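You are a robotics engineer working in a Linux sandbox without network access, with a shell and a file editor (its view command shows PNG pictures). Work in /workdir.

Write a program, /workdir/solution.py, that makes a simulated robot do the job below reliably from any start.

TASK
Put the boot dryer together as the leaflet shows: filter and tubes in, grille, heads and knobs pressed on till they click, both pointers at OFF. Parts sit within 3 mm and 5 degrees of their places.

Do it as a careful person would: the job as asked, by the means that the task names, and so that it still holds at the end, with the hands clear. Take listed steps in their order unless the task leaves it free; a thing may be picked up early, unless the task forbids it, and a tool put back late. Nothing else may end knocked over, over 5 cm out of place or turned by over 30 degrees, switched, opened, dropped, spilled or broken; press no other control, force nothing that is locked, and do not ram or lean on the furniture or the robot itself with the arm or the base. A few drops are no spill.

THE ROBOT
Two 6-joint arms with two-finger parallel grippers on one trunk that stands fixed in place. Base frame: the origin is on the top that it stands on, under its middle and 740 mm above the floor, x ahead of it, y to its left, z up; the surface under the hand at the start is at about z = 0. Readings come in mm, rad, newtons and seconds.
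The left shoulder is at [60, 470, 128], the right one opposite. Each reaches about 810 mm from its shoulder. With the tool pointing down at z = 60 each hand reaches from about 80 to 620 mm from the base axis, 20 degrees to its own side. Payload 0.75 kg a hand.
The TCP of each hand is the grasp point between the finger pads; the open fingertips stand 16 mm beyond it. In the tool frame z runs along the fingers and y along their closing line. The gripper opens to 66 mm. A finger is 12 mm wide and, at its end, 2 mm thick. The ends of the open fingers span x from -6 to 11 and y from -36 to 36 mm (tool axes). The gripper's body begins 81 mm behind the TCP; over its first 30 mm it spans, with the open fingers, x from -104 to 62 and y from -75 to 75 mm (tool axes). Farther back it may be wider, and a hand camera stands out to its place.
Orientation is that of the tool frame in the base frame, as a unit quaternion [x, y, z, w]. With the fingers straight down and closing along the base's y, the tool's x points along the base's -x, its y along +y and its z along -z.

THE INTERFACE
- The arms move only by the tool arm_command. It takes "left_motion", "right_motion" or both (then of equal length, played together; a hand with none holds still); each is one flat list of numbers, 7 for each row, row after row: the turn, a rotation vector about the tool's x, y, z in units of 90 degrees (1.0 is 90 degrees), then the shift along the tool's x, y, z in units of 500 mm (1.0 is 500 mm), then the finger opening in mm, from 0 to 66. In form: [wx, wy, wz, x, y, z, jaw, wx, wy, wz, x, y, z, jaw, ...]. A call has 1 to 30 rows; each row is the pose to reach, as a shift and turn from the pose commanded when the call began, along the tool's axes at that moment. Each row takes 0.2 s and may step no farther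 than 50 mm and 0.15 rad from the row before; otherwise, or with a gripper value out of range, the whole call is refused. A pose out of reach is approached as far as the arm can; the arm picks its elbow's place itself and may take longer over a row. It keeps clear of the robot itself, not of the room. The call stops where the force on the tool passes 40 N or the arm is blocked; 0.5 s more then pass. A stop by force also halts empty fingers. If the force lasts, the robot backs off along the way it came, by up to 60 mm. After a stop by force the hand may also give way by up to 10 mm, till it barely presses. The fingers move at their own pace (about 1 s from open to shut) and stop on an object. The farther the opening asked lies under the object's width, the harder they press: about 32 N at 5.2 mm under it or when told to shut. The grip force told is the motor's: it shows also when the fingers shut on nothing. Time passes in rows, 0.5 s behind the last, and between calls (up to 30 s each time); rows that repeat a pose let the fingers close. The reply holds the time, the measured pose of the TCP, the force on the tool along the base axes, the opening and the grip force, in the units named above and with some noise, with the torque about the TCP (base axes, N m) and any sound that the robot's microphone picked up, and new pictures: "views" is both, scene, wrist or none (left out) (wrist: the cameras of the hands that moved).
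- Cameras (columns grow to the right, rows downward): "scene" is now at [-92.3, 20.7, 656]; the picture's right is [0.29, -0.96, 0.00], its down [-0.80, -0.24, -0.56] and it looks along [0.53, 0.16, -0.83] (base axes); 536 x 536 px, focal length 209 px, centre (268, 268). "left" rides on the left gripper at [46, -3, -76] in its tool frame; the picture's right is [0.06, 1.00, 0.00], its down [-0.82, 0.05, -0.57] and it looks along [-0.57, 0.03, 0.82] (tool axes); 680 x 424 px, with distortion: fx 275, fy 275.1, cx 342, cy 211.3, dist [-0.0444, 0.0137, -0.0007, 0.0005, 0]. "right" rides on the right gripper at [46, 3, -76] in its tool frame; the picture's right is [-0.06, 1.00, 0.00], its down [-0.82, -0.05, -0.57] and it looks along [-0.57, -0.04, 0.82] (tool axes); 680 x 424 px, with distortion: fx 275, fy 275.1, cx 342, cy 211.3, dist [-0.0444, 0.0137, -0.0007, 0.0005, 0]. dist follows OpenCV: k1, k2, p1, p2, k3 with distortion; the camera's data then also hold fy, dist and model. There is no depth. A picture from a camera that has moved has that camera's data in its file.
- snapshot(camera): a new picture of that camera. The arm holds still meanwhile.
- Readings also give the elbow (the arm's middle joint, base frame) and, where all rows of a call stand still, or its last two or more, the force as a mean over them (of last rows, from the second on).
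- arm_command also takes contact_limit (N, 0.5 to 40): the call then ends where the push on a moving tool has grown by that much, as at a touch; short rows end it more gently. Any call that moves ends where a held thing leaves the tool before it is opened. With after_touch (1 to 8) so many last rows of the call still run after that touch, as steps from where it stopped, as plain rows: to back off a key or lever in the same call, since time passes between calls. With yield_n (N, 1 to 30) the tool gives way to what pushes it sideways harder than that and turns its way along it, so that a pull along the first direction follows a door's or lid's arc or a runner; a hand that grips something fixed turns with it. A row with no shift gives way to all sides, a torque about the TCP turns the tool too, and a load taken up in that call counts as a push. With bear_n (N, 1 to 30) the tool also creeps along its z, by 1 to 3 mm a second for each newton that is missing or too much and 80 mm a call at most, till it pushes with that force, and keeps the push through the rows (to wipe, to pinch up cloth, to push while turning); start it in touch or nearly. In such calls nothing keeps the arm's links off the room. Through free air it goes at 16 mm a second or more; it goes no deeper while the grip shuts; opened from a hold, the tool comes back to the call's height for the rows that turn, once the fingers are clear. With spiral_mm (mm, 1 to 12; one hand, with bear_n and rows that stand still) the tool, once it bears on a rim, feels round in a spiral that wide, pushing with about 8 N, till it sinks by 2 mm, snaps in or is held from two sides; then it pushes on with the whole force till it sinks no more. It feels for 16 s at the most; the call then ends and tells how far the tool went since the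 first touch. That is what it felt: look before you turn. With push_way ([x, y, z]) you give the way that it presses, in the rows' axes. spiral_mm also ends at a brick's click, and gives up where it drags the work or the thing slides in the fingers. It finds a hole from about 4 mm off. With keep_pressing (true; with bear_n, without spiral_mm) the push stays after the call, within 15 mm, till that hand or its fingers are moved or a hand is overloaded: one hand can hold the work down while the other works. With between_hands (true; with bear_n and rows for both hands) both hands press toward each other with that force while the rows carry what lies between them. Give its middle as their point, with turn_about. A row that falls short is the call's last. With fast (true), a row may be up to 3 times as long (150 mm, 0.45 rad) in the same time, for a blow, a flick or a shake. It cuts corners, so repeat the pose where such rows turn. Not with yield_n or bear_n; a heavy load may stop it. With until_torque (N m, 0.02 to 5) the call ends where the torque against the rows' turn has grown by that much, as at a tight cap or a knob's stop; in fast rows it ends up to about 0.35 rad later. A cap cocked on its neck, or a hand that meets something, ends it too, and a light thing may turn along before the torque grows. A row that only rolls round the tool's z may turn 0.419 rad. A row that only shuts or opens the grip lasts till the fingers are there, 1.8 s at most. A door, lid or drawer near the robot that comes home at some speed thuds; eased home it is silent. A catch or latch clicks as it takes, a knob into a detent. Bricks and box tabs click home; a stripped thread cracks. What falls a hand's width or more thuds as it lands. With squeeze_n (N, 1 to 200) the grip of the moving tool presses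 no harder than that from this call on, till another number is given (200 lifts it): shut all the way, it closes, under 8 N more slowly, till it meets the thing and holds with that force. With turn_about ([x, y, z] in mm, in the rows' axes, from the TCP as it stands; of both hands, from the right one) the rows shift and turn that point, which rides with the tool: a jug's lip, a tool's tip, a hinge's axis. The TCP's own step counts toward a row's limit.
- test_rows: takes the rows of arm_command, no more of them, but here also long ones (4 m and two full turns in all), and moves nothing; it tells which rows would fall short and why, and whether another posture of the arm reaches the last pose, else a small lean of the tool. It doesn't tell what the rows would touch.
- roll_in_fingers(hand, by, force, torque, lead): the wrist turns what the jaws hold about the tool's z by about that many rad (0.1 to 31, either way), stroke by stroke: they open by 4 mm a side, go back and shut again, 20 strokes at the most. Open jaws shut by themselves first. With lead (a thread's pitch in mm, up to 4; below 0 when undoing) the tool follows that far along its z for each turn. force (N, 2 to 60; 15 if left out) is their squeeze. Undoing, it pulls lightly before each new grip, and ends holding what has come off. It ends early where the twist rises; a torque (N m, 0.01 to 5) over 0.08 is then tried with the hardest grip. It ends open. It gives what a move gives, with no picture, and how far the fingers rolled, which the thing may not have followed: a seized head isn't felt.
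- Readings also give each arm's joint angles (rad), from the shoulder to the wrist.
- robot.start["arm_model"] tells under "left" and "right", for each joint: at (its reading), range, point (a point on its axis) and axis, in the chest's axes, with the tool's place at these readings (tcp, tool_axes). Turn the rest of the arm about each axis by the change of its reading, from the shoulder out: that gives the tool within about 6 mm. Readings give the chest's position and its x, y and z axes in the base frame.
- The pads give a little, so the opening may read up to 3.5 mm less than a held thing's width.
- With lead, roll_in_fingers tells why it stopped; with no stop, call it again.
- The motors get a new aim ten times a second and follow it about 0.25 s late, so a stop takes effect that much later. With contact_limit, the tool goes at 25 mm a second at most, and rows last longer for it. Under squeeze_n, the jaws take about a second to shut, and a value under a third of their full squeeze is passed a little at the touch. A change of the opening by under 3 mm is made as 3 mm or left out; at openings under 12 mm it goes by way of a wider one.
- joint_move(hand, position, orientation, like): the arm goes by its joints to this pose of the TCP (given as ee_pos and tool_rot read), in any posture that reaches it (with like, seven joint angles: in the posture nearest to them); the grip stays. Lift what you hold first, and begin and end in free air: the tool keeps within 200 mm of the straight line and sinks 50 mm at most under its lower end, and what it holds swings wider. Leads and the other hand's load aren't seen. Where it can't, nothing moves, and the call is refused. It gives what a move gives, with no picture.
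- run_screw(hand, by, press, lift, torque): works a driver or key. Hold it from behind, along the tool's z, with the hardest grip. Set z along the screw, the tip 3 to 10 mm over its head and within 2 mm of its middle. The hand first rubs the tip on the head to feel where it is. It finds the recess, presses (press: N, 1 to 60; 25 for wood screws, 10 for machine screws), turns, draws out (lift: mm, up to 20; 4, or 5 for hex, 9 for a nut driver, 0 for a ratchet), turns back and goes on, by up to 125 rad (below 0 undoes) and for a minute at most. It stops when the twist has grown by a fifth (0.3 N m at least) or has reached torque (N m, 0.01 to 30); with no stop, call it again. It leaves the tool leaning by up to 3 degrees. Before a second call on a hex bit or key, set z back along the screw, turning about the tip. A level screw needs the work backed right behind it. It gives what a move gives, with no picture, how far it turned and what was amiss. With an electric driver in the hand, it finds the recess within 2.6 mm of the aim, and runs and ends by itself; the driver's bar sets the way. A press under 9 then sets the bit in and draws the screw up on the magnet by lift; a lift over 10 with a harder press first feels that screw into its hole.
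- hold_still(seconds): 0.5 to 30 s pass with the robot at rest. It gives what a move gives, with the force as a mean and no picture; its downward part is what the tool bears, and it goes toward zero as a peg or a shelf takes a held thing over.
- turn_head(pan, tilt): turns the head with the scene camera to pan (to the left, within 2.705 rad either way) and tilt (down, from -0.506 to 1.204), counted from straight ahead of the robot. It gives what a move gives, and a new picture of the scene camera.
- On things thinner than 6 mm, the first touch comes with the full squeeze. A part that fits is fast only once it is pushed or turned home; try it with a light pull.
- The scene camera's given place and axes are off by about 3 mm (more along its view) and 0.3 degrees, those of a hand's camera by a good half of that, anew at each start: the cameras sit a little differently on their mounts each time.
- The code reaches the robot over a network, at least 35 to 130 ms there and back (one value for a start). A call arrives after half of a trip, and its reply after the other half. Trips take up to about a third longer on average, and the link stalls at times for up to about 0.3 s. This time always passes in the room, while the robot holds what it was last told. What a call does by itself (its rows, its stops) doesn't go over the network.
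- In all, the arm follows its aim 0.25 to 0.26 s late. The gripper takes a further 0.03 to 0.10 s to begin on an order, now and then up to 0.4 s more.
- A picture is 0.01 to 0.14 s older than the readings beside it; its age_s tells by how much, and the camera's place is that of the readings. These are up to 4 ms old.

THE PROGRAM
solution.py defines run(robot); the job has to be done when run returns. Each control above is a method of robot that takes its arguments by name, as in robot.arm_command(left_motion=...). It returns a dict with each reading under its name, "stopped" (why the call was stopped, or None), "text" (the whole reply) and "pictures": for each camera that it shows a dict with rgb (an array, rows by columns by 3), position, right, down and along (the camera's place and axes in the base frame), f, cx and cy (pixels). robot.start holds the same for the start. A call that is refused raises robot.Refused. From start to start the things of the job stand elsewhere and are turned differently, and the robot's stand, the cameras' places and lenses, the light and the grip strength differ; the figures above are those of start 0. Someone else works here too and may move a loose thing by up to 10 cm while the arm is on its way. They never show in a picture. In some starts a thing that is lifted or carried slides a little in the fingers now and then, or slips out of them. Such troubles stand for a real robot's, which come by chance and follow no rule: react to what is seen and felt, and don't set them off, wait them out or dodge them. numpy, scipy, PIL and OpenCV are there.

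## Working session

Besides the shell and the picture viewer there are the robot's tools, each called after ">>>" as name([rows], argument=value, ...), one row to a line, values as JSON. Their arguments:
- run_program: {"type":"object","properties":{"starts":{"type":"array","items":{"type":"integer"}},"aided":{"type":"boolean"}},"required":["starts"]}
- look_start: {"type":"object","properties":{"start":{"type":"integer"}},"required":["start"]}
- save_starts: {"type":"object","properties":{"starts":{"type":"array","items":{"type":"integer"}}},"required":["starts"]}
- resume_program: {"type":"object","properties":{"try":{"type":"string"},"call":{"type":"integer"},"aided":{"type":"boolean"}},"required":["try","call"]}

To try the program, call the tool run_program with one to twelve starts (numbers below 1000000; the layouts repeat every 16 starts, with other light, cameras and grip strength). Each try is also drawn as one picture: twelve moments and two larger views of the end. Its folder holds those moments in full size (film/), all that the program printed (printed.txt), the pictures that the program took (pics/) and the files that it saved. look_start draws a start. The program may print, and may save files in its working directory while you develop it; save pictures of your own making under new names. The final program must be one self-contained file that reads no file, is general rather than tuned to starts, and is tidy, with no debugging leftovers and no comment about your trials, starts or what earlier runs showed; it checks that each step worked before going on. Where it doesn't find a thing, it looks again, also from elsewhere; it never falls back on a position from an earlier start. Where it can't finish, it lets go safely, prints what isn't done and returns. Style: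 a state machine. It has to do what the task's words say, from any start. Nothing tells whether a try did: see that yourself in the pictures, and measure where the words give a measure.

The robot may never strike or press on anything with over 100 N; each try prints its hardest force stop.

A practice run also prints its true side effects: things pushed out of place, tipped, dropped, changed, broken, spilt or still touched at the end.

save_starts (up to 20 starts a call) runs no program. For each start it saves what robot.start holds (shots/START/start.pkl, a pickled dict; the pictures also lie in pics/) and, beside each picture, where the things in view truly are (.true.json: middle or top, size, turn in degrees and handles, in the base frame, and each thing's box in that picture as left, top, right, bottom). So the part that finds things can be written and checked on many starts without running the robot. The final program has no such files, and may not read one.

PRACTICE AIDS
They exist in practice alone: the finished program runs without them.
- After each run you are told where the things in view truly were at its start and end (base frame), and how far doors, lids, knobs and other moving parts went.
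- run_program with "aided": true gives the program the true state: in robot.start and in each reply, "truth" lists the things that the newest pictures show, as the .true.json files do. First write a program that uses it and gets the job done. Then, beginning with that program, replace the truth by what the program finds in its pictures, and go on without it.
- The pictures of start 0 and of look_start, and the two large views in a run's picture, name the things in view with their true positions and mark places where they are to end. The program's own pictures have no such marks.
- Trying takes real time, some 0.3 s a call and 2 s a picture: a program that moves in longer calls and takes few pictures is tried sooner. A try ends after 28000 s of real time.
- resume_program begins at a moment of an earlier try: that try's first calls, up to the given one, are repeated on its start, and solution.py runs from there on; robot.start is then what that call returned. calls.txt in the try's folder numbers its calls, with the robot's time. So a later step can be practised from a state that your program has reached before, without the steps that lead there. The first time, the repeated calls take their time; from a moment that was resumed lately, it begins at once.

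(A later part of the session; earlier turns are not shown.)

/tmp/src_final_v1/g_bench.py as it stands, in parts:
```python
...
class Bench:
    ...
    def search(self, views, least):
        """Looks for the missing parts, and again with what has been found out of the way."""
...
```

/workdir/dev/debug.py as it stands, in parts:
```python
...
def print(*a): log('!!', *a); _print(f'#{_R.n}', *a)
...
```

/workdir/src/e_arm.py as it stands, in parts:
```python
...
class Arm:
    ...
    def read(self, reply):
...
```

```bash
cd /workdir && cp solution.py /tmp/dev_036.py && cp /tmp/final_v1.py solution.py && grep -n "^#\|^!!" runs/036_start124/trace.txt | tail -48 | cut -c1-170; grep -n "" runs/036_start124/trace.txt | awk -F: '$1>0' | tail -130 | head -85 | cut -c1-220
```

```text
657:#444 t=639.9 cpu=54 TAKE
667:#452 t=648.8 cpu=54 LIFT
672:#454 t=650.2 cpu=54 CARRY
678:#456 t=655.8 cpu=55 ALIGN
690:#463 t=663.2 cpu=55 PRESS
705:#476 t=677.5 cpu=55 STROKE
709:#482 t=686.8 cpu=55 VERIFY
713:#483 t=686.8 cpu=55 SURVEY
716:#485 t=693.6 cpu=56 CALIBRATE
717:#485 t=693.6 cpu=56 CHOOSE
718:#485 t=693.6 cpu=56 APPROACH left boot head@[157.1 193.8  25. ] lean 0 yaw 0.0 tilt 20 aside=False
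722:#488 t=700.6 cpu=57 TAKE
733:#497 t=710.7 cpu=57 LIFT
738:#499 t=712.1 cpu=57 CARRY
744:#502 t=720.6 cpu=58 ALIGN
754:#507 t=726.1 cpu=58 PRESS
772:#523 t=742.7 cpu=58 STROKE
776:#529 t=750.7 cpu=58 VERIFY
780:#530 t=750.7 cpu=58 SURVEY
783:#532 t=756.1 cpu=58 CALIBRATE
784:#532 t=756.1 cpu=58 CHOOSE
785:#532 t=756.1 cpu=59 APPROACH left boot head@[162.6 367.   25. ] lean 0 yaw 0.0 tilt 40 aside=False
789:#535 t=761.4 cpu=59 TAKE
798:#542 t=769.1 cpu=59 LIFT
803:#544 t=770.5 cpu=59 CARRY
809:#547 t=781.7 cpu=60 ALIGN
819:#552 t=787.0 cpu=60 PRESS
842:#572 t=811.2 cpu=60 ALIGN
853:!! align: the left arm is held up
854:#579 t=818.1 cpu=61 RECOVER
855:#580 t=819.7 cpu=61 SURVEY
859:#583 t=832.6 cpu=61 PUT_ASIDE
861:!! put_aside: the left arm was stopped: stopped in row 25 (left hand): the force on the tool passed its limit at 44 N (the readings are from after the stop); the comm
862:#584 t=838.5 cpu=61 RECOVER
866:#586 t=840.9 cpu=61 SURVEY
870:#588 t=845.7 cpu=61 PUT_ASIDE
872:!! put_aside: the left arm was stopped: stopped in row 27 (left hand): the force on the tool passed its limit at 44 N (the readings are from after the stop); the comm
873:#589 t=851.9 cpu=61 RECOVER
877:#591 t=854.4 cpu=61 SURVEY
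881:#593 t=859.4 cpu=62 PUT_ASIDE
883:!! put_aside: the left arm was stopped: stopped in row 27 (left hand): the force on the tool passed its limit at 41 N (the readings are from after the stop); the comm
884:#594 t=865.7 cpu=62 RECOVER
888:#596 t=868.1 cpu=62 SURVEY
892:#598 t=873.1 cpu=62 PUT_ASIDE
894:!! put_aside: the left arm was stopped: stopped in row 27 (left hand): the force on the tool passed its limit at 62 N (the readings are from after the stop); the comm
895:#599 t=879.4 cpu=62 RECOVER
897:#600 t=880.4 cpu=62 RELEASE
902:#603 t=884.5 cpu=62 VERIFY
792:   ARR #538 left reach 181 behind 4.7 [ 3.7 -2.6  1.4] F [ 0.5 -0.2  1.9]
793:   ARR #539 left reach 182 behind 4.0 [ 3.3 -2.   1. ] F [ 0.1 -0.3  1.8]
794:   settled [ 0.1  1.  -0.4] [-0.2 -0.3 -0.1] #539
795:   ARR #540 left reach 179 behind 5.1 [ 4.  -2.5  2.1] F [ 1.1 -0.2  2.7]
796:   ARR #541 left reach 178 behind 4.2 [ 3.3 -2.1  1.5] F [ 0.  -0.1  2.6]
797:   settled [-1.   0.2 -0.4] [-0.1  0.  -0.2] #541
798:#542 t=769.1 cpu=59 LIFT
799:   ARR #543 left reach 160 behind 2.5 [ 2.5 -0.5  0.2] F [ 0.   0.1 -3.9]
800:   #544 fit boot head: m=1.00 n=44 s=0.44 d=[1.4 1.7 0.9] [0.4 0.7 0. ]
801:   #544 fit boot head: m=1.00 n=44 s=0.47 d=[1.2 2.  0.8] [0.7 0.9 0.1]
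802:   pads in part [-2.5 -0.7 24.4] gap 52.4 boot head@[164.8 371.8  68.4] lean 1 yaw 0.1 
803:#544 t=770.5 cpu=59 CARRY
804:   ARR #546 left reach 604 behind 7.7 [ 3.2 -2.3 -6.6] F [ 5.  -6.2  1.4]
805:   #547 fit boot head: m=1.00 n=44 s=0.42 d=[ 0.3 -0.1  0.1] [-0.2 -0.4 -0. ]
806:   #547 fit boot head: m=0.98 n=44 s=0.43 d=[ 0.7 -0.2  0.2] [-0.3 -1.1  0. ]
807:   pads in part [-2.6 -0.7 24.3] gap 52.4 boot head@[488.4  67.3 270.4] lean 1 yaw -155.2 
808:   #547 fit boot tube: m=0.90 n=71 s=0.46 d=[ 1.  -0.3  0. ] [ 0. -0.  0.]
809:#547 t=781.7 cpu=60 ALIGN
810:   ARR #548 left reach 597 behind 8.2 [ 2.4 -3.4 -7.1] F [ 4.  -5.5  1.4]
811:   ARR #549 left reach 594 behind 7.7 [ 3.  -2.9 -6.4] F [ 4.8 -7.4  2.6]
812:   #550 fit boot head: m=0.93 n=44 s=0.41 d=[ 0.2 -0.1 -0.1] [-0.1 -0.3 -0. ]
813:   #550 fit boot head: m=0.98 n=44 s=0.41 d=[ 0.2 -0.1 -0.1] [-0.1 -0.3 -0. ]
814:   pads in part [-2.6 -0.6 24.4] gap 52.4 boot head@[439.1  35.2 267. ] lean 1 yaw -155.1 
815:   #550 fit boot tube: none
816:   ARR #551 left reach 595 behind 7.4 [ 2.8 -3.5 -5.9] F [ 5.2 -7.5  2.9]
817:   ARR #552 left reach 591 behind 8.4 [ 2.7 -3.5 -7.2] F [ 3.9 -8.3  2. ]
818:   settled [-0.1 -0.1 -1.3] [-0.2 -0.1 -0.2] #552
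819:#552 t=787.0 cpu=60 PRESS
820:   #553 push 0 h=18.4 off [0.9 0.4] F [ 4.  -4.   0.8] gap 52.4
821:   #554 push 4 h=16.0 off [-0.   1.6] F [ 3.6 -4.3  1.5] gap 52.4
822:   #555 push 1 h=16.2 off [-0.5  2.2] F [ 3.9 -4.9  1.4] gap 52.4
823:   #556 push 5 h=15.9 off [-1.2  2.8] F [0.6 0.4 2.3] gap 52.4
824:   #557 push 8 h=15.9 off [-1.9  3.6] F [ 3.1 -1.7  4.8] gap 52.4
825:   #558 push 12 h=15.9 off [-3.4  4.7] F [-0.7  1.3  4.8] gap 52.4
826:   #559 push 15 h=7.8 off [-5.1  4.2] F [-1.5  2.9  3.5] gap 52.2
827:   #560 push 7 h=7.9 off [-3.3  2.1] F [ 1.6 -3.1  5.5] gap 52.2
828:   #561 push 10 h=7.8 off [-3.1  1.4] F [ 1.3 -3.2  8.1] gap 52.2
829:   #562 push 14 h=7.3 off [-4.4  1.5] F [ 1.6 -3.7 12.3] gap 52.2
830:   #563 push 17 h=7.2 off [-5.   1.7] F [-0.3 -0.5 13.4] gap 52.2
831:   #564 push 21 h=7.3 off [-5.8  2.2] F [ 2.3 -4.3 18.2] gap 52.2
832:   #565 push 24 h=7.3 off [-6.5  2.4] F [ 1.2 -1.8 21.4] gap 52.2
833:   #566 push 28 h=7.2 off [-7.1  2.4] F [ 1.4 -4.4 24.7] gap 52.2
834:   #567 push 31 h=7.1 off [-7.7  2.6] F [ 0.4  0.  24.3] gap 52.2
835:   #568 push 35 h=7.0 off [-8.9  3.2] F [-2.5  2.7 26.8] gap 52.2
836:   #569 push 38 h=6.9 off [-8.9  3.8] F [-2.4  4.2 29.4] gap 52.2
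837:   #570 push 42 h=6.8 off [-8.7  4.2] F [ 1.8 -2.7 37.4] gap 52.2
838:   #572 fit boot head: m=0.90 n=42 s=0.32 d=[ 1.4 -1.   0.2] [ 2.5  2.  -0. ]
839:   #572 fit boot head: m=1.00 n=42 s=0.45 d=[-2.   2.5  0.4] [7.6 6.7 0.1]
840:   pads in part [-3.5  0.  24. ] gap 52.2 boot head@[435.8  35.3 246.2] lean 10 yaw -154.8 
841:   #572 fit boot tube: none
842:#572 t=811.2 cpu=60 ALIGN
843:   ARR #573 left reach 602 behind 3.0 [ 2.8  0.8 -0.1] F [-4.8  7.3 -6.2]
844:   ARR #574 left reach 596 behind 3.5 [3.3 0.4 1. ] F [ 5.3 -7.3  6.5]
845:   #575 fit boot head: m=1.00 n=41 s=0.45 d=[-0.1  0.   0.1] [ 0.1  0.1 -0. ]
846:   #575 fit boot head: m=1.00 n=41 s=0.45 d=[-0.3  0.1  0.2] [ 0.2  0.4 -0. ]
847:   pads in part [-3.5  0.  23.8] gap 52.2 boot head@[438.9  34.3 267.5] lean 0 yaw -155.0 
848:   #575 fit boot tube: none
849:   ARR #576 left reach 596 behind 5.2 [3.1 0.3 4.2] F [ 1.  -1.9  7.6]
850:   ARR #577 left reach 592 behind 13.1 [ 2.6  0.4 12.8] F [ 3.5 -7.3 10.9]
851:   ARR #578 left reach 591 behind 21.2 [ 3.2 -0.9 21. ] F [ 3.1 -4.4 18.2]
852:   ARR #579 left reach 589 behind 29.1 [ 2.7 -1.3 29. ] F [-0.2  0.8 16.7]
853:!! align: the left arm is held up
854:#579 t=818.1 cpu=61 RECOVER
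855:#580 t=819.7 cpu=61 SURVEY
856:   ARR #582 left reach 328 behind 0.5 [-0.  -0.4  0.3] F [ 3.8 -0.3  1.2]
857:   #583 fit-scene dryer base: m=0.90 n=281 s=0.60 d=[-0.5  0.8 -0. ] [-0.  -0.   0.3]
858:   lost boot tube@[440.1  33.9 148.5] lean 0 yaw -35.2
859:#583 t=832.6 cpu=61 PUT_ASIDE
860:   #584 t=838.5 arm_command {} | stops so far: 1, the hardest at 44 N / stopped in row 25 (left hand): the force on the tool passed its limit at 44 N (the readings are from after the stop); the commanded pose is now 
861:!! put_aside: the left arm was stopped: stopped in row 25 (left hand): the force on the tool passed its limit at 44 N (the readings are from after the stop); the commanded pose is now the measured one
862:#584 t=838.5 cpu=61 RECOVER
863:   #585 t=839.5 arm_command {} | stops so far: 1, the hardest at 44 N
864:   #586 t=840.9 arm_command {} | stops so far: 1, the hardest at 44 N
865:   ARR #586 left reach 309 behind 2.1 [-0.3 -0.7  1.9] F [ 0.3 -0.8 -2.6]
866:#586 t=840.9 cpu=61 SURVEY
867:   #587 t=845.7 arm_command {} | stops so far: 1, the hardest at 44 N
868:   ARR #587 left reach 330 behind 1.9 [-1.2  1.3 -0.8] F [ 0.8 -0.5 -2.4]
869:   #588 fit-scene dryer base: m=0.92 n=331 s=0.60 d=[-0.5  0.7 -0. ] [-0.  -0.   0.3]
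870:#588 t=845.7 cpu=61 PUT_ASIDE
871:   #589 t=851.9 arm_command {} | stops so far: 2, the hardest at 44 N / stopped in row 27 (left hand): the force on the tool passed its limit at 44 N (the readings are from after the stop); the commanded pose is now 
872:!! put_aside: the left arm was stopped: stopped in row 27 (left hand): the force on the tool passed its limit at 44 N (the readings are from after the stop); the commanded pose is now the measured one
873:#589 t=851.9 cpu=61 RECOVER
874:   #590 t=852.9 arm_command {} | stops so far: 2, the hardest at 44 N
875:   #591 t=854.4 arm_command {} | stops so far: 2, the hardest at 44 N
876:   ARR #591 left reach 308 behind 2.9 [-0.1 -0.8  2.8] F [ 0.1 -0.5 -3.1]
```

View /workdir/runs/036_start124/film.png

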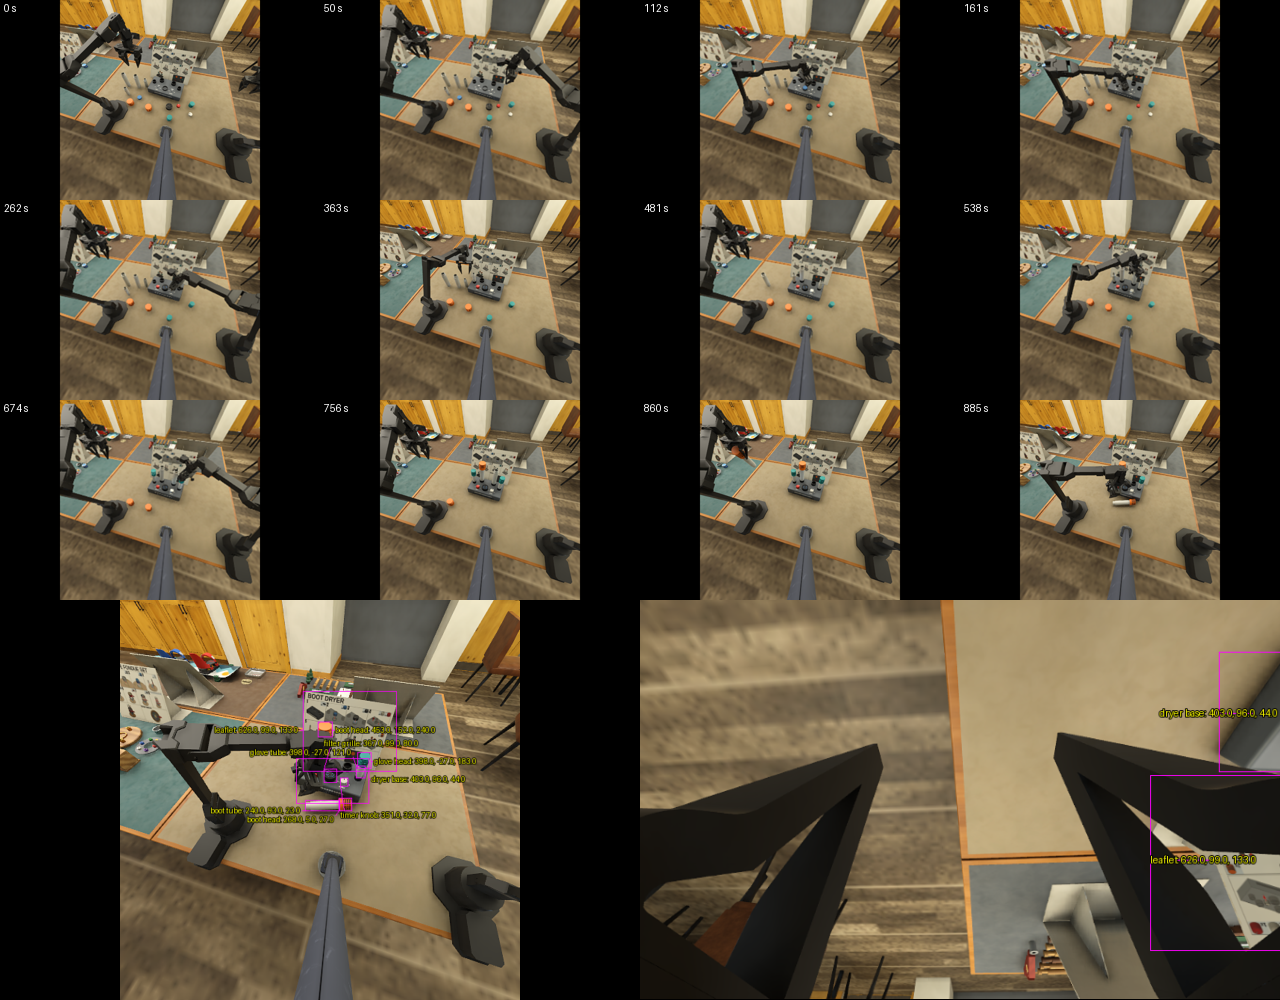

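```bash
cd /workdir && P=runs/036_start124/pics && ls $P | grep png | tail -12 | tr '\n' ' '; F=($(ls $P/*_left.png | tail -5)); python3 dev/mont.py /tmp/m.png 2 1 1 ${F[0]} ${F[1]} ${F[2]} ${F[3]}; sed -n '/def viewpoint/,/def inspect/p' src/h_job.py
```

```text
576_scene.png 578_left.png 585_left.png 588_left.png 591_left.png 614_left.png 617_left.png 625_scene.png 630_scene.png 635_scene.png 640_scene.png 646_left.png     def viewpoint(self, arm, thing, poses, extra=0.0):
        """The one of the tool poses from which the hand camera sees the thing best, or None."""
        cost = self.planner.rate(arm, poses[:, None], arm.gap, load=self.load, without=(self.bench.held,)) + extra
        for index in np.flatnonzero(cost < np.inf):
            if self.bench.held:
                self.part.pose = poses[index] @ self.grip
            cost[index] += 600 / (len(Outline(self.would_see(arm, poses[index]), thing, thing.pose).pixels) + 10)
        return poses[cost.argmin()] if cost.min() < np.inf else None

    def lookouts(self, arm, count=5):
        """Tool poses from which the hand camera sees most of the table between them."""
        x, y, _ = arm.kinematics.shoulder
        draws = self.planner.random.uniform((-20, 200, 305, -20, -160), (105, 620, 380, 50, 160), (1500, 5))
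        poses = np.array([shift(x, y) @ spin(2, -np.sign(y) * bearing * DEG) @ shift(reach, 0, z)
                          @ spin(1, math.pi - tilt * DEG) @ spin(2, roll * DEG)
                          for bearing, reach, z, tilt, roll in draws])
        poses = poses[self.planner.rate(arm, poses[:, None], OPEN) < 4.5][:250]
        spots = spots_round((280, 0.45 * y), 420, 30)[:, :3]
        spots = spots[(spots[:, 0] > 0) & (spots[:, 0] < 620)]
        spots[:, 2] = support(spots, self.bench.dryer) + 15
        sights = []
        for pose in poses:
            view = self.would_see(arm, pose)
            seen = view.shows(view.project(spots)) & in_sight(view, None, spots)
            sights.append(seen * np.minimum(1, 420 / np.linalg.norm(spots - view.pose[:3, 3], axis=1)))
        chosen, covered = [], np.zeros(len(spots))
        for _ in range(min(count, len(poses))):
            chosen.append(np.maximum(sights, covered).sum(1).argmax())
            covered = np.maximum(covered, sights[chosen[-1]])
        return sorted(poses[chosen], key=lambda pose: arm.kinematics.solve(pose)[5])

    def look_in_hand(self):
        """Takes a picture and finds how the part sits between the fingers."""
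        arm, part = self.arm, self.part
        if arm.gap < 2 * part.kind.radius - 8:
            raise Slipped("the fingers are empty")
        view = arm.look()
        part.pose = gripped = arm.pose @ self.grip
        firm, slid = [carried_over(doubt, inverse(self.grip) @ shift(z=PAD))
                      for doubt in (spread(1.5, 1, 1.5, 0.015, 0.04, 0.015), spread(6, 1.5, 6, 0.03, 0.2, 0.03))]
        score = matched = 0.0
        for rise, doubt in ((0, firm), (0, slid), (-12, slid), (-24, slid), (12, slid)):
            trial = Thing(part.kind, moved(gripped, rise * UP))
            fit = None if rise and matched > 0.7 else fit_thing(view, trial, doubt)
            if fit and fit.matched > 0.45 and fit.score > 1.08 * score:
                part.pose, score, matched = trial.pose @ from_twist(fit.twist), fit.score, fit.matched
        if part.kind.pointer:
            self.read_pointer(view, part)
        self.grip = inverse(arm.pose) @ part.pose
        return view

    @staticmethod
    def read_pointer(view, knob):
        """Turns the knob's frame so that its y runs along the pointer."""
        angle = pointer_angle(view, knob)
        if angle is not None:
            knob.pose, knob.aimed = knob.pose @ spin(2, angle - math.pi / 2), True
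        return angle is not None

    @staticmethod
    def at_off(step):
        return not step.kind.pointer or (step.part.aimed and abs(heading(step.sits)) < 2.5 * DEG)

    @staticmethod
    def entered(step, sits):
        """Whether a part with that pose over its seat has found its way in."""
        return np.hypot(*sits[:2, 3]) < 3.5 and lean(sits) < 12 * DEG and abs(sits[2, 3]) < step.entry - 2

    def over(self, height):
        """The tool's pose that holds the part that high over its goal."""
        goal = self.bench.goal(self.step) if self.aside is None else self.aside
        return moved(goal @ self.turn, height * UP) @ inverse(self.grip)

    @property
    def fingertips(self):
        """How high the fingertips are above the held part's bottom."""
        return apply(inverse(self.grip), [(x, 0, 16) for x in (-6, 11)])[:, 2].min()

    @property
    def deliver(self):
        return self.carry if self.aside is None and self.bench.host(self.step) else self.put_aside

    @property
    def host_slot(self):
        return "part" if self.step.below else "dryer"

    def lower(self, floor, entry, hardest):
        """Lowers the held part, pushing harder where it doesn't sink, till it clicks, reaches the floor or sticks.

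        It gives the height at which the part ends. On the rim of the entry, the push stays light. A tube leans
        with whatever pushes it, so over one the hand steers against its own drift.
        """
        arm, force, steering = self.arm, 0.0, np.zeros(3)
        trail = arm.trail_toward(moved(arm.pose, -10 * UP))
        arm.clicked = False
        height = arm.pose[2, 3] - self.over(0)[2, 3]
        for _ in range(36 + int(height / 2)):
            limit = hardest if height < entry - 4 else 7
            if arm.clicked or height < floor + 0.8 or force > limit + 12 or (force > 3 and arm.force[2] > limit):
                break
            pose = self.over(max(height - (2 if force else 4), floor - 1))
            arm.push(moved(pose, steering), trail, force)
            if self.step.below:
                steering[:2] = np.clip(steering[:2] + 0.5 * ((pose - arm.pose) @ self.grip)[:2, 3], -7, 7)
            before, height = height, arm.pose[2, 3] - self.over(0)[2, 3]
            force = force + 3.5 if before - height < 0.8 else max(0.0, force - (before - height))
        return height

    def open_up(self, pose, way=0.0):
        """Opens the fingers as wide as there is room for, at a pose and on that much of the way back from it."""
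        arm, part = self.arm, self.part
        q = arm.kinematics.solve(np.array([pose @ shift(z=-back) for back in np.linspace(0, way, 4)]))
        opening = max(np.linspace(OPEN, opening_for(part.kind), 3),
                      key=lambda gap: min(self.planner.clearance(arm, q, gap, without=(part,)).min(), 8))
        if opening != arm.jaw:
            arm.set_jaw(opening)

    def let_go(self):
        """Opens the fingers and draws the hand back."""
        arm = self.arm
        self.part.pose, self.bench.held = arm.pose @ self.grip, None
        self.open_up(arm.pose, 55)
        arm.move(arm.pose @ shift(z=-55), step=12)
        self.open_up(arm.pose)

    # ------------------------------------------------------------ states

    def stow(self):
        """Draws both arms up and aside, out of the head camera's view."""
        for arm in self.arms:
            arm.travel([np.r_[arm.q[0], arm.rest[1:]], arm.rest])
        return self.survey

    def survey(self):
        """Finds the dryer, the leaflet and the parts with the head camera."""
        bench = self.bench
        self.park()
        bench.follow_dryer()
        for pan, tilt in ((0.3, 0.9), (-0.3, 0.9), (0.0, 1.1), (None, None)):
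            view = bench.scene()
            if bench.find_fixtures(view):
                break
            if pan is None:
                raise Hindered("the dryer or its leaflet isn't to be seen")
            self.robot.turn_head(pan=pan, tilt=tilt)
        bench.review(view)
        if not self.arms[0].calibrated:
            bench.search([view], bench.SURE)
        return self.deliver if bench.held else self.calibrate

    def calibrate(self):
        """Learns an arm's errors from three looks at the dryer."""
        arm = next((arm for arm in self.arms if not arm.calibrated), None)
        if not arm:
            return self.search if len(self.bench.missing) > self.unfound else self.choose
        dryer, sightings = self.bench.dryer, 0
        away = dryer.pose[:3, 3] - arm.kinematics.shoulder
        above = shift(*dryer.pose[:2, 3]) @ spin(2, math.atan2(away[1], away[0]))
        self.planner.floor = 165.0 * bool(self.bench.missing)
        for swing, tilt in ((0, 15), (-35, 10), (35, 10)):
            turned = spin(2, swing * DEG) @ spin(1, math.pi - tilt * DEG)
            offsets = grid((-50, -100, -150, -200), (-40, 0, 40), (200, 240))
            pose = self.viewpoint(arm, dryer, np.array([above @ shift(*offset) @ turned for offset in offsets]))
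            if pose is not None:
                self.go(arm, pose)
                sightings += self.bench.observe(arm, arm.look(), "dryer")
        self.park()
        self.planner.floor = 0.0
        if not sightings or not self.bench.dryer_stayed(self.bench.scene()):
            self.calibration.forget(arm)
            raise Hindered(f"the {arm.side} hand's camera doesn't find the dryer in its place")
        arm.calibrated = True
        return self.calibrate

    def search(self):
        """Looks over the table with all cameras for the parts that are missing."""
        bench, views = self.bench, [self.bench.scene()]
        self.planner.floor = 280.0
        for arm in self.arms:
            for pose in self.lookouts(arm):
                self.go(arm, pose)
                view = arm.look()
                bench.observe(arm, view, "dryer")
                views.append(bench.mask_robot(view, arm))
            self.park()
        self.planner.floor = 0.0
        for least in (bench.SURE, bench.LIKELY):
            bench.search(views, least)
        self.unfound = len(bench.missing)
        return self.choose

    def choose(self):
        """Picks the next step, a part for it and a grasp."""
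        bench, planner = self.bench, self.planner
        pending = [step for step in bench.steps if not step.part or not self.at_off(step)]
        if not pending:
            return None
        self.rounds += 1
        if self.rounds > 4 * self.SETBACKS:
            return self.give_up
        self.aside, self.tamps, self.misses = None, 0, 0
        planner.whim, planner.daring = 0.7 * max(self.setbacks - 1, 0), min(2.0 * max(self.setbacks - 1, 0), 6)
        pending.sort(key=lambda step: bool(step.part) and not step.part.aimed)
        if pending[0].part:
            pairs = [(pending[0].part, pending[0])]
        else:
            pairs = [(part, step) for step in pending if step.kind is pending[0].kind
                     for part in bench.loose if part.kind is step.kind]
        if not pairs:
            self.unfound = 0
            raise Hindered(f"no {pending[0].kind.name} is to be seen")
        for part, _ in pairs:
            if part.kind.marks and lean(part.pose) > 40 * DEG and not part.inspected:
                self.part = part
                return self.inspect
        grasp, self.part, self.step = self.best_pair(pairs)
        if not grasp:
            grasp, self.aside, self.part, self.step = self.make_way(pairs)
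        self.arm, self.tool = grasp.arm, grasp.tool
        return self.approach

    def best_pair(self, pairs):
        """The grasp, part and step that are easiest, counting what that leaves for the other part of a pair."""
        plans = [(self.planner.grasp(part, self.next_pose(step)), part, step) for part, step in pairs]

        def cost(plan):
            left = [min(grasp.cost, 25) if grasp else 25 for grasp, part, step in plans
                    if part is not plan[1] and step is not plan[2]]
            return plan[0].cost + 0.9 * min(left, default=0) if plan[0] else np.inf

        return min(plans, key=cost)

    def next_pose(self, step):
        """Where the step's part goes next: to its seat or, if it is a knob that sits there, some way toward OFF."""
        if step.part:
            return step.part.pose @ spin(2, -np.clip(heading(step.sits), -48 * DEG, 48 * DEG))
        return self.bench.goal(step)

    def make_way(self, pairs):
        """A grasp that puts a part aside: one of the wanted parts, to be gripped anew, or else a neighbour of one."""
        loose = self.bench.loose
        for part, step in pairs:
            plan = part in loose and self.planner.relay(part, self.bench.goal(step))
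            if plan:
                return *plan, part, step
        for part, step in pairs:
            distances = {other: thing_distance(apply(other.pose, other.kind.height / 2 * UP), part) for other in loose}
            near = [other for other in sorted(loose, key=distances.get) if other is not part and distances[other] < 170]
            for others in [[other] for other in near] + [near]:
                if self.planner.blocked_by(part, self.next_pose(step), others):
                    for other in others:
                        plan = self.planner.clear_away(other, part)
                        if plan:
                            return *plan, other, step
        raise Hindered(f"the {pairs[0][0].kind.name} can't be gripped")

    def inspect(self):
```

View /tmp/m.png

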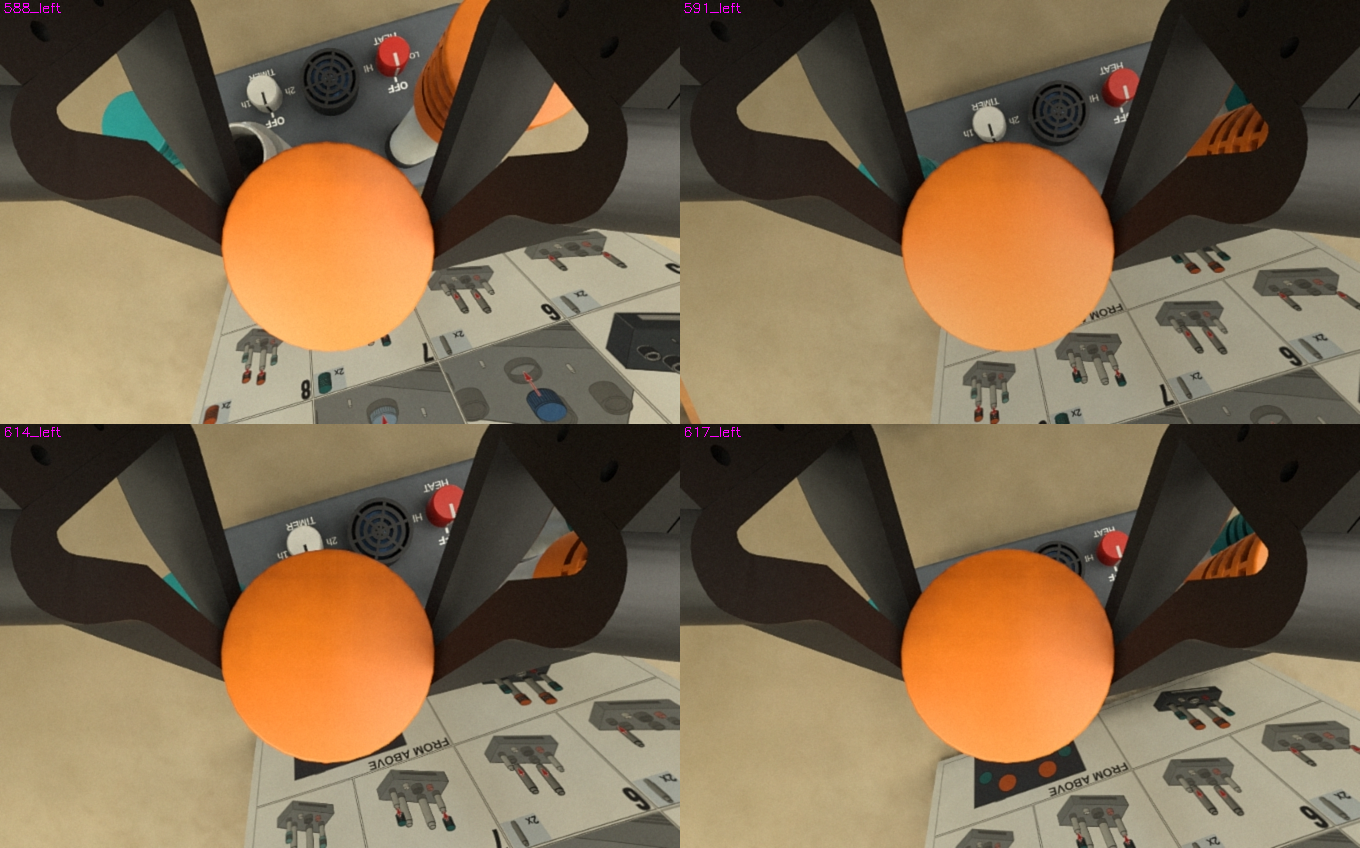

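```bash
cd /workdir && ls dev; cat dev/load.py; python3 - <<'E'
import glob,re
rows=[]
for f in sorted(glob.glob('runs/03[026]_*/trace.txt')):
    L=open(f).read().split('\n'); cur=None
    for i,l in enumerate(L):
        m=re.match(r'#\d+ t=\S+ cpu=\d+ APPROACH (\w+) (\w+ \w+)@.* tilt (-?\d+)',l)
        if m: cur=m.groups()
        if re.match(r'#\d+ t=\S+ cpu=\d+ PRESS',l) and 'head' in cur[1]:
            P=[]; j=i+1
            while not L[j].startswith(('#','!!')):
                m=re.search(r'push (\d+) h=(\S+) off \[\s*(\S+)\s+(\S+?)\s*\]',L[j])
                if m: P.append(tuple(map(float,m.groups())))
                j+=1
            seen=[('none' not in x) for x in L[max(0,i-16):i] if re.search(r'fit (boot|glove) tube',x)]
            rim=max([p[0] for p in P if p[1]>12]+[0])
            rows.append((f[5:-10],cur,rim,max(p[0] for p in P),P[-1][1],L[j].split()[-1],seen,max((p[2]**2+p[3]**2)**.5 for p in P)))
print(len(rows))
import collections
print(sorted(collections.Counter(r[2] for r in rows).items()))
print(collections.Counter((r[1][1],tuple(r[6]),r[2]>5) for r in rows))
for r in rows:
    if r[2]>5 or r[5]!='STROKE' or r[7]>6: print(r)
E
sed -n '/^class Step/,/^class Bench/p;/^STEPS/,/^$/p' src/g_bench.py; grep -n "HEAD\|TUBE" src/b_shapes.py src/g_bench.py
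```

```text
arr.py
bench.py
build.sh
clicks.py
crop.py
debug.py
deck.py
deck2.py
drops.py
e1.py
e2.py
e3.py
e4.py
e5.py
e6.py
e_ends.py
e_hand.py
e_keepout.py
e_keepout2.py
endcheck.py
endpics.py
firsttest.py
fliptest.py
geo.py
geo2.py
handview.py
headtilt.py
jump.py
jumps.py
keepout.py
keepout2.py
kin.py
lint.py
load.py
looktest.py
masktest.py
mont.py
moves.py
over.py
plantest.py
plantest2.py
pushes.py
refit.py
rel.py
rel_exp.py
rel_make.py
release.py
rep.py
rise.py
sab.py
shapefit.py
showtest.py
slides.py
slidetest.py
sub.py
sum.sh
surveytest.py
sync.py
tr.sh
trail.py
tubeh.py
vactest.py
xlib.py
import sys, pickle, glob, os, importlib.util, numpy as np, cv2
np.set_printoptions(precision=2, suppress=True, linewidth=200)
def core():
    src = ''.join(open(f).read() for f in sorted(glob.glob('/workdir/src/*.py')))
    open('/tmp/core.py', 'w').write(src)
    spec = importlib.util.spec_from_file_location('core', '/tmp/core.py'); m = importlib.util.module_from_spec(spec); sys.modules['core'] = m; spec.loader.exec_module(m); return m
class Run:
    def __init__(s, name):
        s.dir = glob.glob(f'/workdir/runs/{name}*')[0] if not os.path.isdir(f'/workdir/runs/{name}') else f'/workdir/runs/{name}'
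        s.log, s.fits = pickle.load(open(s.dir + '/log.pkl', 'rb')); s.files = {}
        left = {c: sorted(glob.glob(f'{s.dir}/pics/*_{c}.png'), key=lambda f: int(os.path.basename(f).split('_')[0])) for c in ('left', 'right', 'scene')}
        for n, (name, kw, r) in enumerate(s.log):
            for c in r.get('pictures', {}):
                if left[c]: s.files[n, c] = left[c].pop(0)
    def picture(s, n, c=None):
        P = s.log[n][2]['pictures']; c = c or list(P)[0]
        rgb = cv2.imread(s.files[n, c])[..., ::-1]
        assert int(rgb[::7, ::7].astype(int).sum()) == P[c]['rgb'], (n, c, s.files[n, c])
        return c, {**P[c], 'rgb': rgb}
    def reply(s, n):
        while 'clock' not in s.log[n][2]: n -= 1
        return s.log[n][2]
    def view(s, m, n, pose=None):
        c, p = s.picture(n); v = m.View(p)
        if c != 'scene':
            st = s.log[0][2]; T = m.make_pose(m.Rotation.from_quat(st[c + '_tool_rot']).as_matrix(), st[c + '_ee_pos'])
            v.mount = m.inverse(T) @ m.View(s.picture(0, c)[1]).pose; v.gap = s.reply(n)[c + '_finger_gap']; v.cover_fingers(v.mount, v.gap)
        if pose is not None: v.pose = pose
        return v
import json
def shot(i):
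    st = pickle.load(open(f'/workdir/shots/{i}/start.pkl', 'rb')); T = json.load(open(f'/workdir/shots/{i}/pics/000_scene.true.json'))
    return st, (T if isinstance(T, list) else T.get('things', T))
SHOTS = sorted(int(os.path.basename(d)) for d in glob.glob('/workdir/shots/*'))
132
[(0.0, 106), (4.0, 10), (5.0, 3), (6.0, 5), (7.0, 3), (8.0, 3), (9.0, 1), (12.0, 1)]
Counter({('boot head', (True, True), False): 62, ('glove head', (True, True), False): 56, ('glove head', (True, True), True): 9, ('boot head', (True, True), True): 3, ('glove head', (False, True), False): 1, ('boot head', (True, False), True): 1})
('030_start65', ('right', 'glove head', '10'), 6.0, 22.0, -1.7, 'STROKE', [True, True], 2.773084924772409)
('030_start66', ('right', 'boot head', '50'), 0.0, 19.0, -0.9, 'STROKE', [True, True], 7.545197147855052)
('030_start67', ('left', 'boot head', '30'), 0.0, 24.0, 0.3, 'STROKE', [True, True], 7.2034713853808015)
('030_start67', ('left', 'boot head', '50'), 0.0, 24.0, 0.6, 'STROKE', [True, True], 6.203224967708329)
('030_start68', ('left', 'glove head', '10'), 0.0, 20.0, -1.6, 'STROKE', [True, True], 7.73692445355388)
('030_start68', ('left', 'boot head', '37'), 5.0, 23.0, -0.3, 'STROKE', [True, True], 6.276941930590087)
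('030_start68', ('right', 'boot head', '44'), 0, 22.0, -1.5, 'STROKE', [True, True], 7.787810988975015)
('030_start73', ('left', 'glove head', '10'), 6.0, 18.0, -1.1, 'STROKE', [True, True], 3.7643060449437424)
('030_start73', ('right', 'boot head', '37'), 6.0, 25.0, -1.0, 'STROKE', [True, True], 8.2)
('030_start73', ('left', 'boot head', '37'), 7.0, 24.0, -0.9, 'STROKE', [True, True], 6.370243323453194)
('030_start74', ('right', 'glove head', '20'), 8.0, 28.0, -2.2, 'STROKE', [True, True], 5.366563145999495)
('030_start74', ('left', 'boot head', '37'), 0.0, 22.0, -0.7, 'STROKE', [True, True], 7.891767862779543)
('030_start76', ('right', 'glove head', '20'), 7.0, 26.0, -1.7, 'STROKE', [True, True], 5.738466694161429)
('030_start76', ('left', 'boot head', '37'), 0.0, 24.0, 1.2, 'STROKE', [True, True], 8.40535543567314)
('032_start101', ('right', 'glove head', '10'), 6.0, 25.0, -2.1, 'STROKE', [True, True], 2.863564212655271)
('032_start104', ('right', 'glove head', '20'), 6.0, 25.0, -2.0, 'STROKE', [True, True], 5.640035460881429)
('032_start69', ('right', 'glove head', '10'), 7.0, 21.0, -1.9, 'STROKE', [True, True], 4.657252408878008)
('032_start69', ('left', 'boot head', '20'), 0.0, 28.0, -1.2, 'STROKE', [True, True], 7.611832893594026)
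('032_start74', ('left', 'boot head', '30'), 0.0, 23.0, -1.2, 'STROKE', [True, True], 8.149846624323676)
('032_start77', ('right', 'glove head', '20'), 0.0, 22.0, -1.8, 'STROKE', [True, True], 6.248199740725323)
('032_start77', ('right', 'boot head', '37'), 4.0, 22.0, -0.4, 'STROKE', [True, True], 6.648308055437864)
('032_start78', ('left', 'boot head', '30'), 0.0, 29.0, -0.8, 'STROKE', [True, True], 7.244998274671982)
('032_start79', ('right', 'boot head', '37'), 0.0, 18.0, -0.8, 'STROKE', [True, True], 6.847627326307997)
('032_start90', ('right', 'glove head', '20'), 0.0, 24.0, -2.0, 'STROKE', [True, True], 7.9202272694664515)
('036_start124', ('right', 'glove head', '20'), 0.0, 18.0, -1.8, 'STROKE', [True, True], 6.107372593840988)
('036_start124', ('left', 'boot head', '40'), 12.0, 42.0, 6.8, 'ALIGN', [True, False], 9.677293009927931)
('036_start125', ('left', 'glove head', '10'), 9.0, 26.0, -1.3, 'STROKE', [True, True], 4.9365980188789935)
('036_start125', ('right', 'glove head', '20'), 8.0, 27.0, -1.4, 'STROKE', [True, True], 5.770615218501404)
('036_start125', ('left', 'boot head', '30'), 0.0, 25.0, -0.3, 'STROKE', [True, True], 7.566372975210778)
('036_start126', ('left', 'boot head', '37'), 0.0, 27.0, -0.8, 'STROKE', [True, True], 7.169379331573968)
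('036_start127', ('left', 'boot head', '30'), 0.0, 23.0, -0.4, 'STROKE', [True, True], 7.0178344238090995)
('036_start127', ('right', 'boot head', '37'), 0.0, 25.0, -1.0, 'STROKE', [True, True], 6.174139616173252)
('036_start128', ('right', 'boot head', '44'), 0.0, 25.0, 0.3, 'STROKE', [True, True], 6.844705983459042)
('036_start129', ('right', 'glove head', '10'), 0.0, 26.0, -0.7, 'STROKE', [True, True], 8.183520025025906)
('036_start130', ('right', 'boot head', '50'), 0.0, 27.0, -0.1, 'STROKE', [True, True], 7.057619995437555)
('036_start131', ('left', 'glove head', '10'), 0.0, 26.0, -0.7, 'STROKE', [True, True], 6.25859409132754)
('036_start133', ('right', 'boot head', '20'), 0.0, 27.0, -0.5, 'STROKE', [True, True], 8.005623023850173)
('036_start133', ('left', 'boot head', '20'), 0.0, 22.0, -0.7, 'STROKE', [True, True], 6.603029607687671)
('036_start134', ('right', 'boot head', '44'), 8.0, 21.0, 0.4, 'STROKE', [True, True], 4.98196748283246)
('036_start135', ('left', 'boot head', '20'), 0.0, 23.0, -0.8, 'STROKE', [True, True], 6.8249542123006215)
class Step:
    """A part to be put in: its seat on its host, and how far above the seat it first meets the host."""
    kind: Kind
    seat: np.ndarray
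    entry: float
    below: "Step" = None
    part: Thing = None
    sits: np.ndarray = None


def leaflet_steps():
    deck = HOUSING.DECK
    glove_tubes = [Step(GLOVE_TUBE, shift(x, 3, deck), 22) for x in (-124, 124)]
    boot_tubes = [Step(BOOT_TUBE, shift(x, 43, deck), 22) for x in (-60, 60)]
    return [Step(FILTER, shift(0, -38, deck), 12), Step(GRILLE, shift(0, -38, deck), 12),
            Step(HEAT_KNOB, shift(-68, -48, deck), 15), Step(TIMER_KNOB, shift(68, -48, deck), 15),
            *glove_tubes, *boot_tubes,
            *[Step(GLOVE_HEAD, shift(z=94.4), 15.6, tube) for tube in glove_tubes],
            *[Step(BOOT_HEAD, shift(z=149.2), 15.8, tube) for tube in boot_tubes]]


def ball_points(balls):
    balls = np.array(balls, float)
    return (balls[:, None, :3] + balls[:, None, 3:] * unit(grid(*[(-1, 0, 1)] * 3))).reshape(-1, 3)


class Bench:
src/b_shapes.py:96:GLOVE_TUBE = Kind("glove tube", "white",
src/b_shapes.py:99:BOOT_TUBE = Kind("boot tube", "white",
src/b_shapes.py:102:GLOVE_HEAD = Kind("glove head", "teal", ((21, 0), (21, 46)), (14,), ((13.2, 0),), clicks=True)
src/b_shapes.py:103:BOOT_HEAD = Kind("boot head", "orange", ((27, 0), (27, 50)), (16,), ((17.7, 0),), clicks=True)
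src/g_bench.py:16:    glove_tubes = [Step(GLOVE_TUBE, shift(x, 3, deck), 22) for x in (-124, 124)]
src/g_bench.py:17:    boot_tubes = [Step(BOOT_TUBE, shift(x, 43, deck), 22) for x in (-60, 60)]
src/g_bench.py:21:            *[Step(GLOVE_HEAD, shift(z=94.4), 15.6, tube) for tube in glove_tubes],
src/g_bench.py:22:            *[Step(BOOT_HEAD, shift(z=149.2), 15.8, tube) for tube in boot_tubes]]
```

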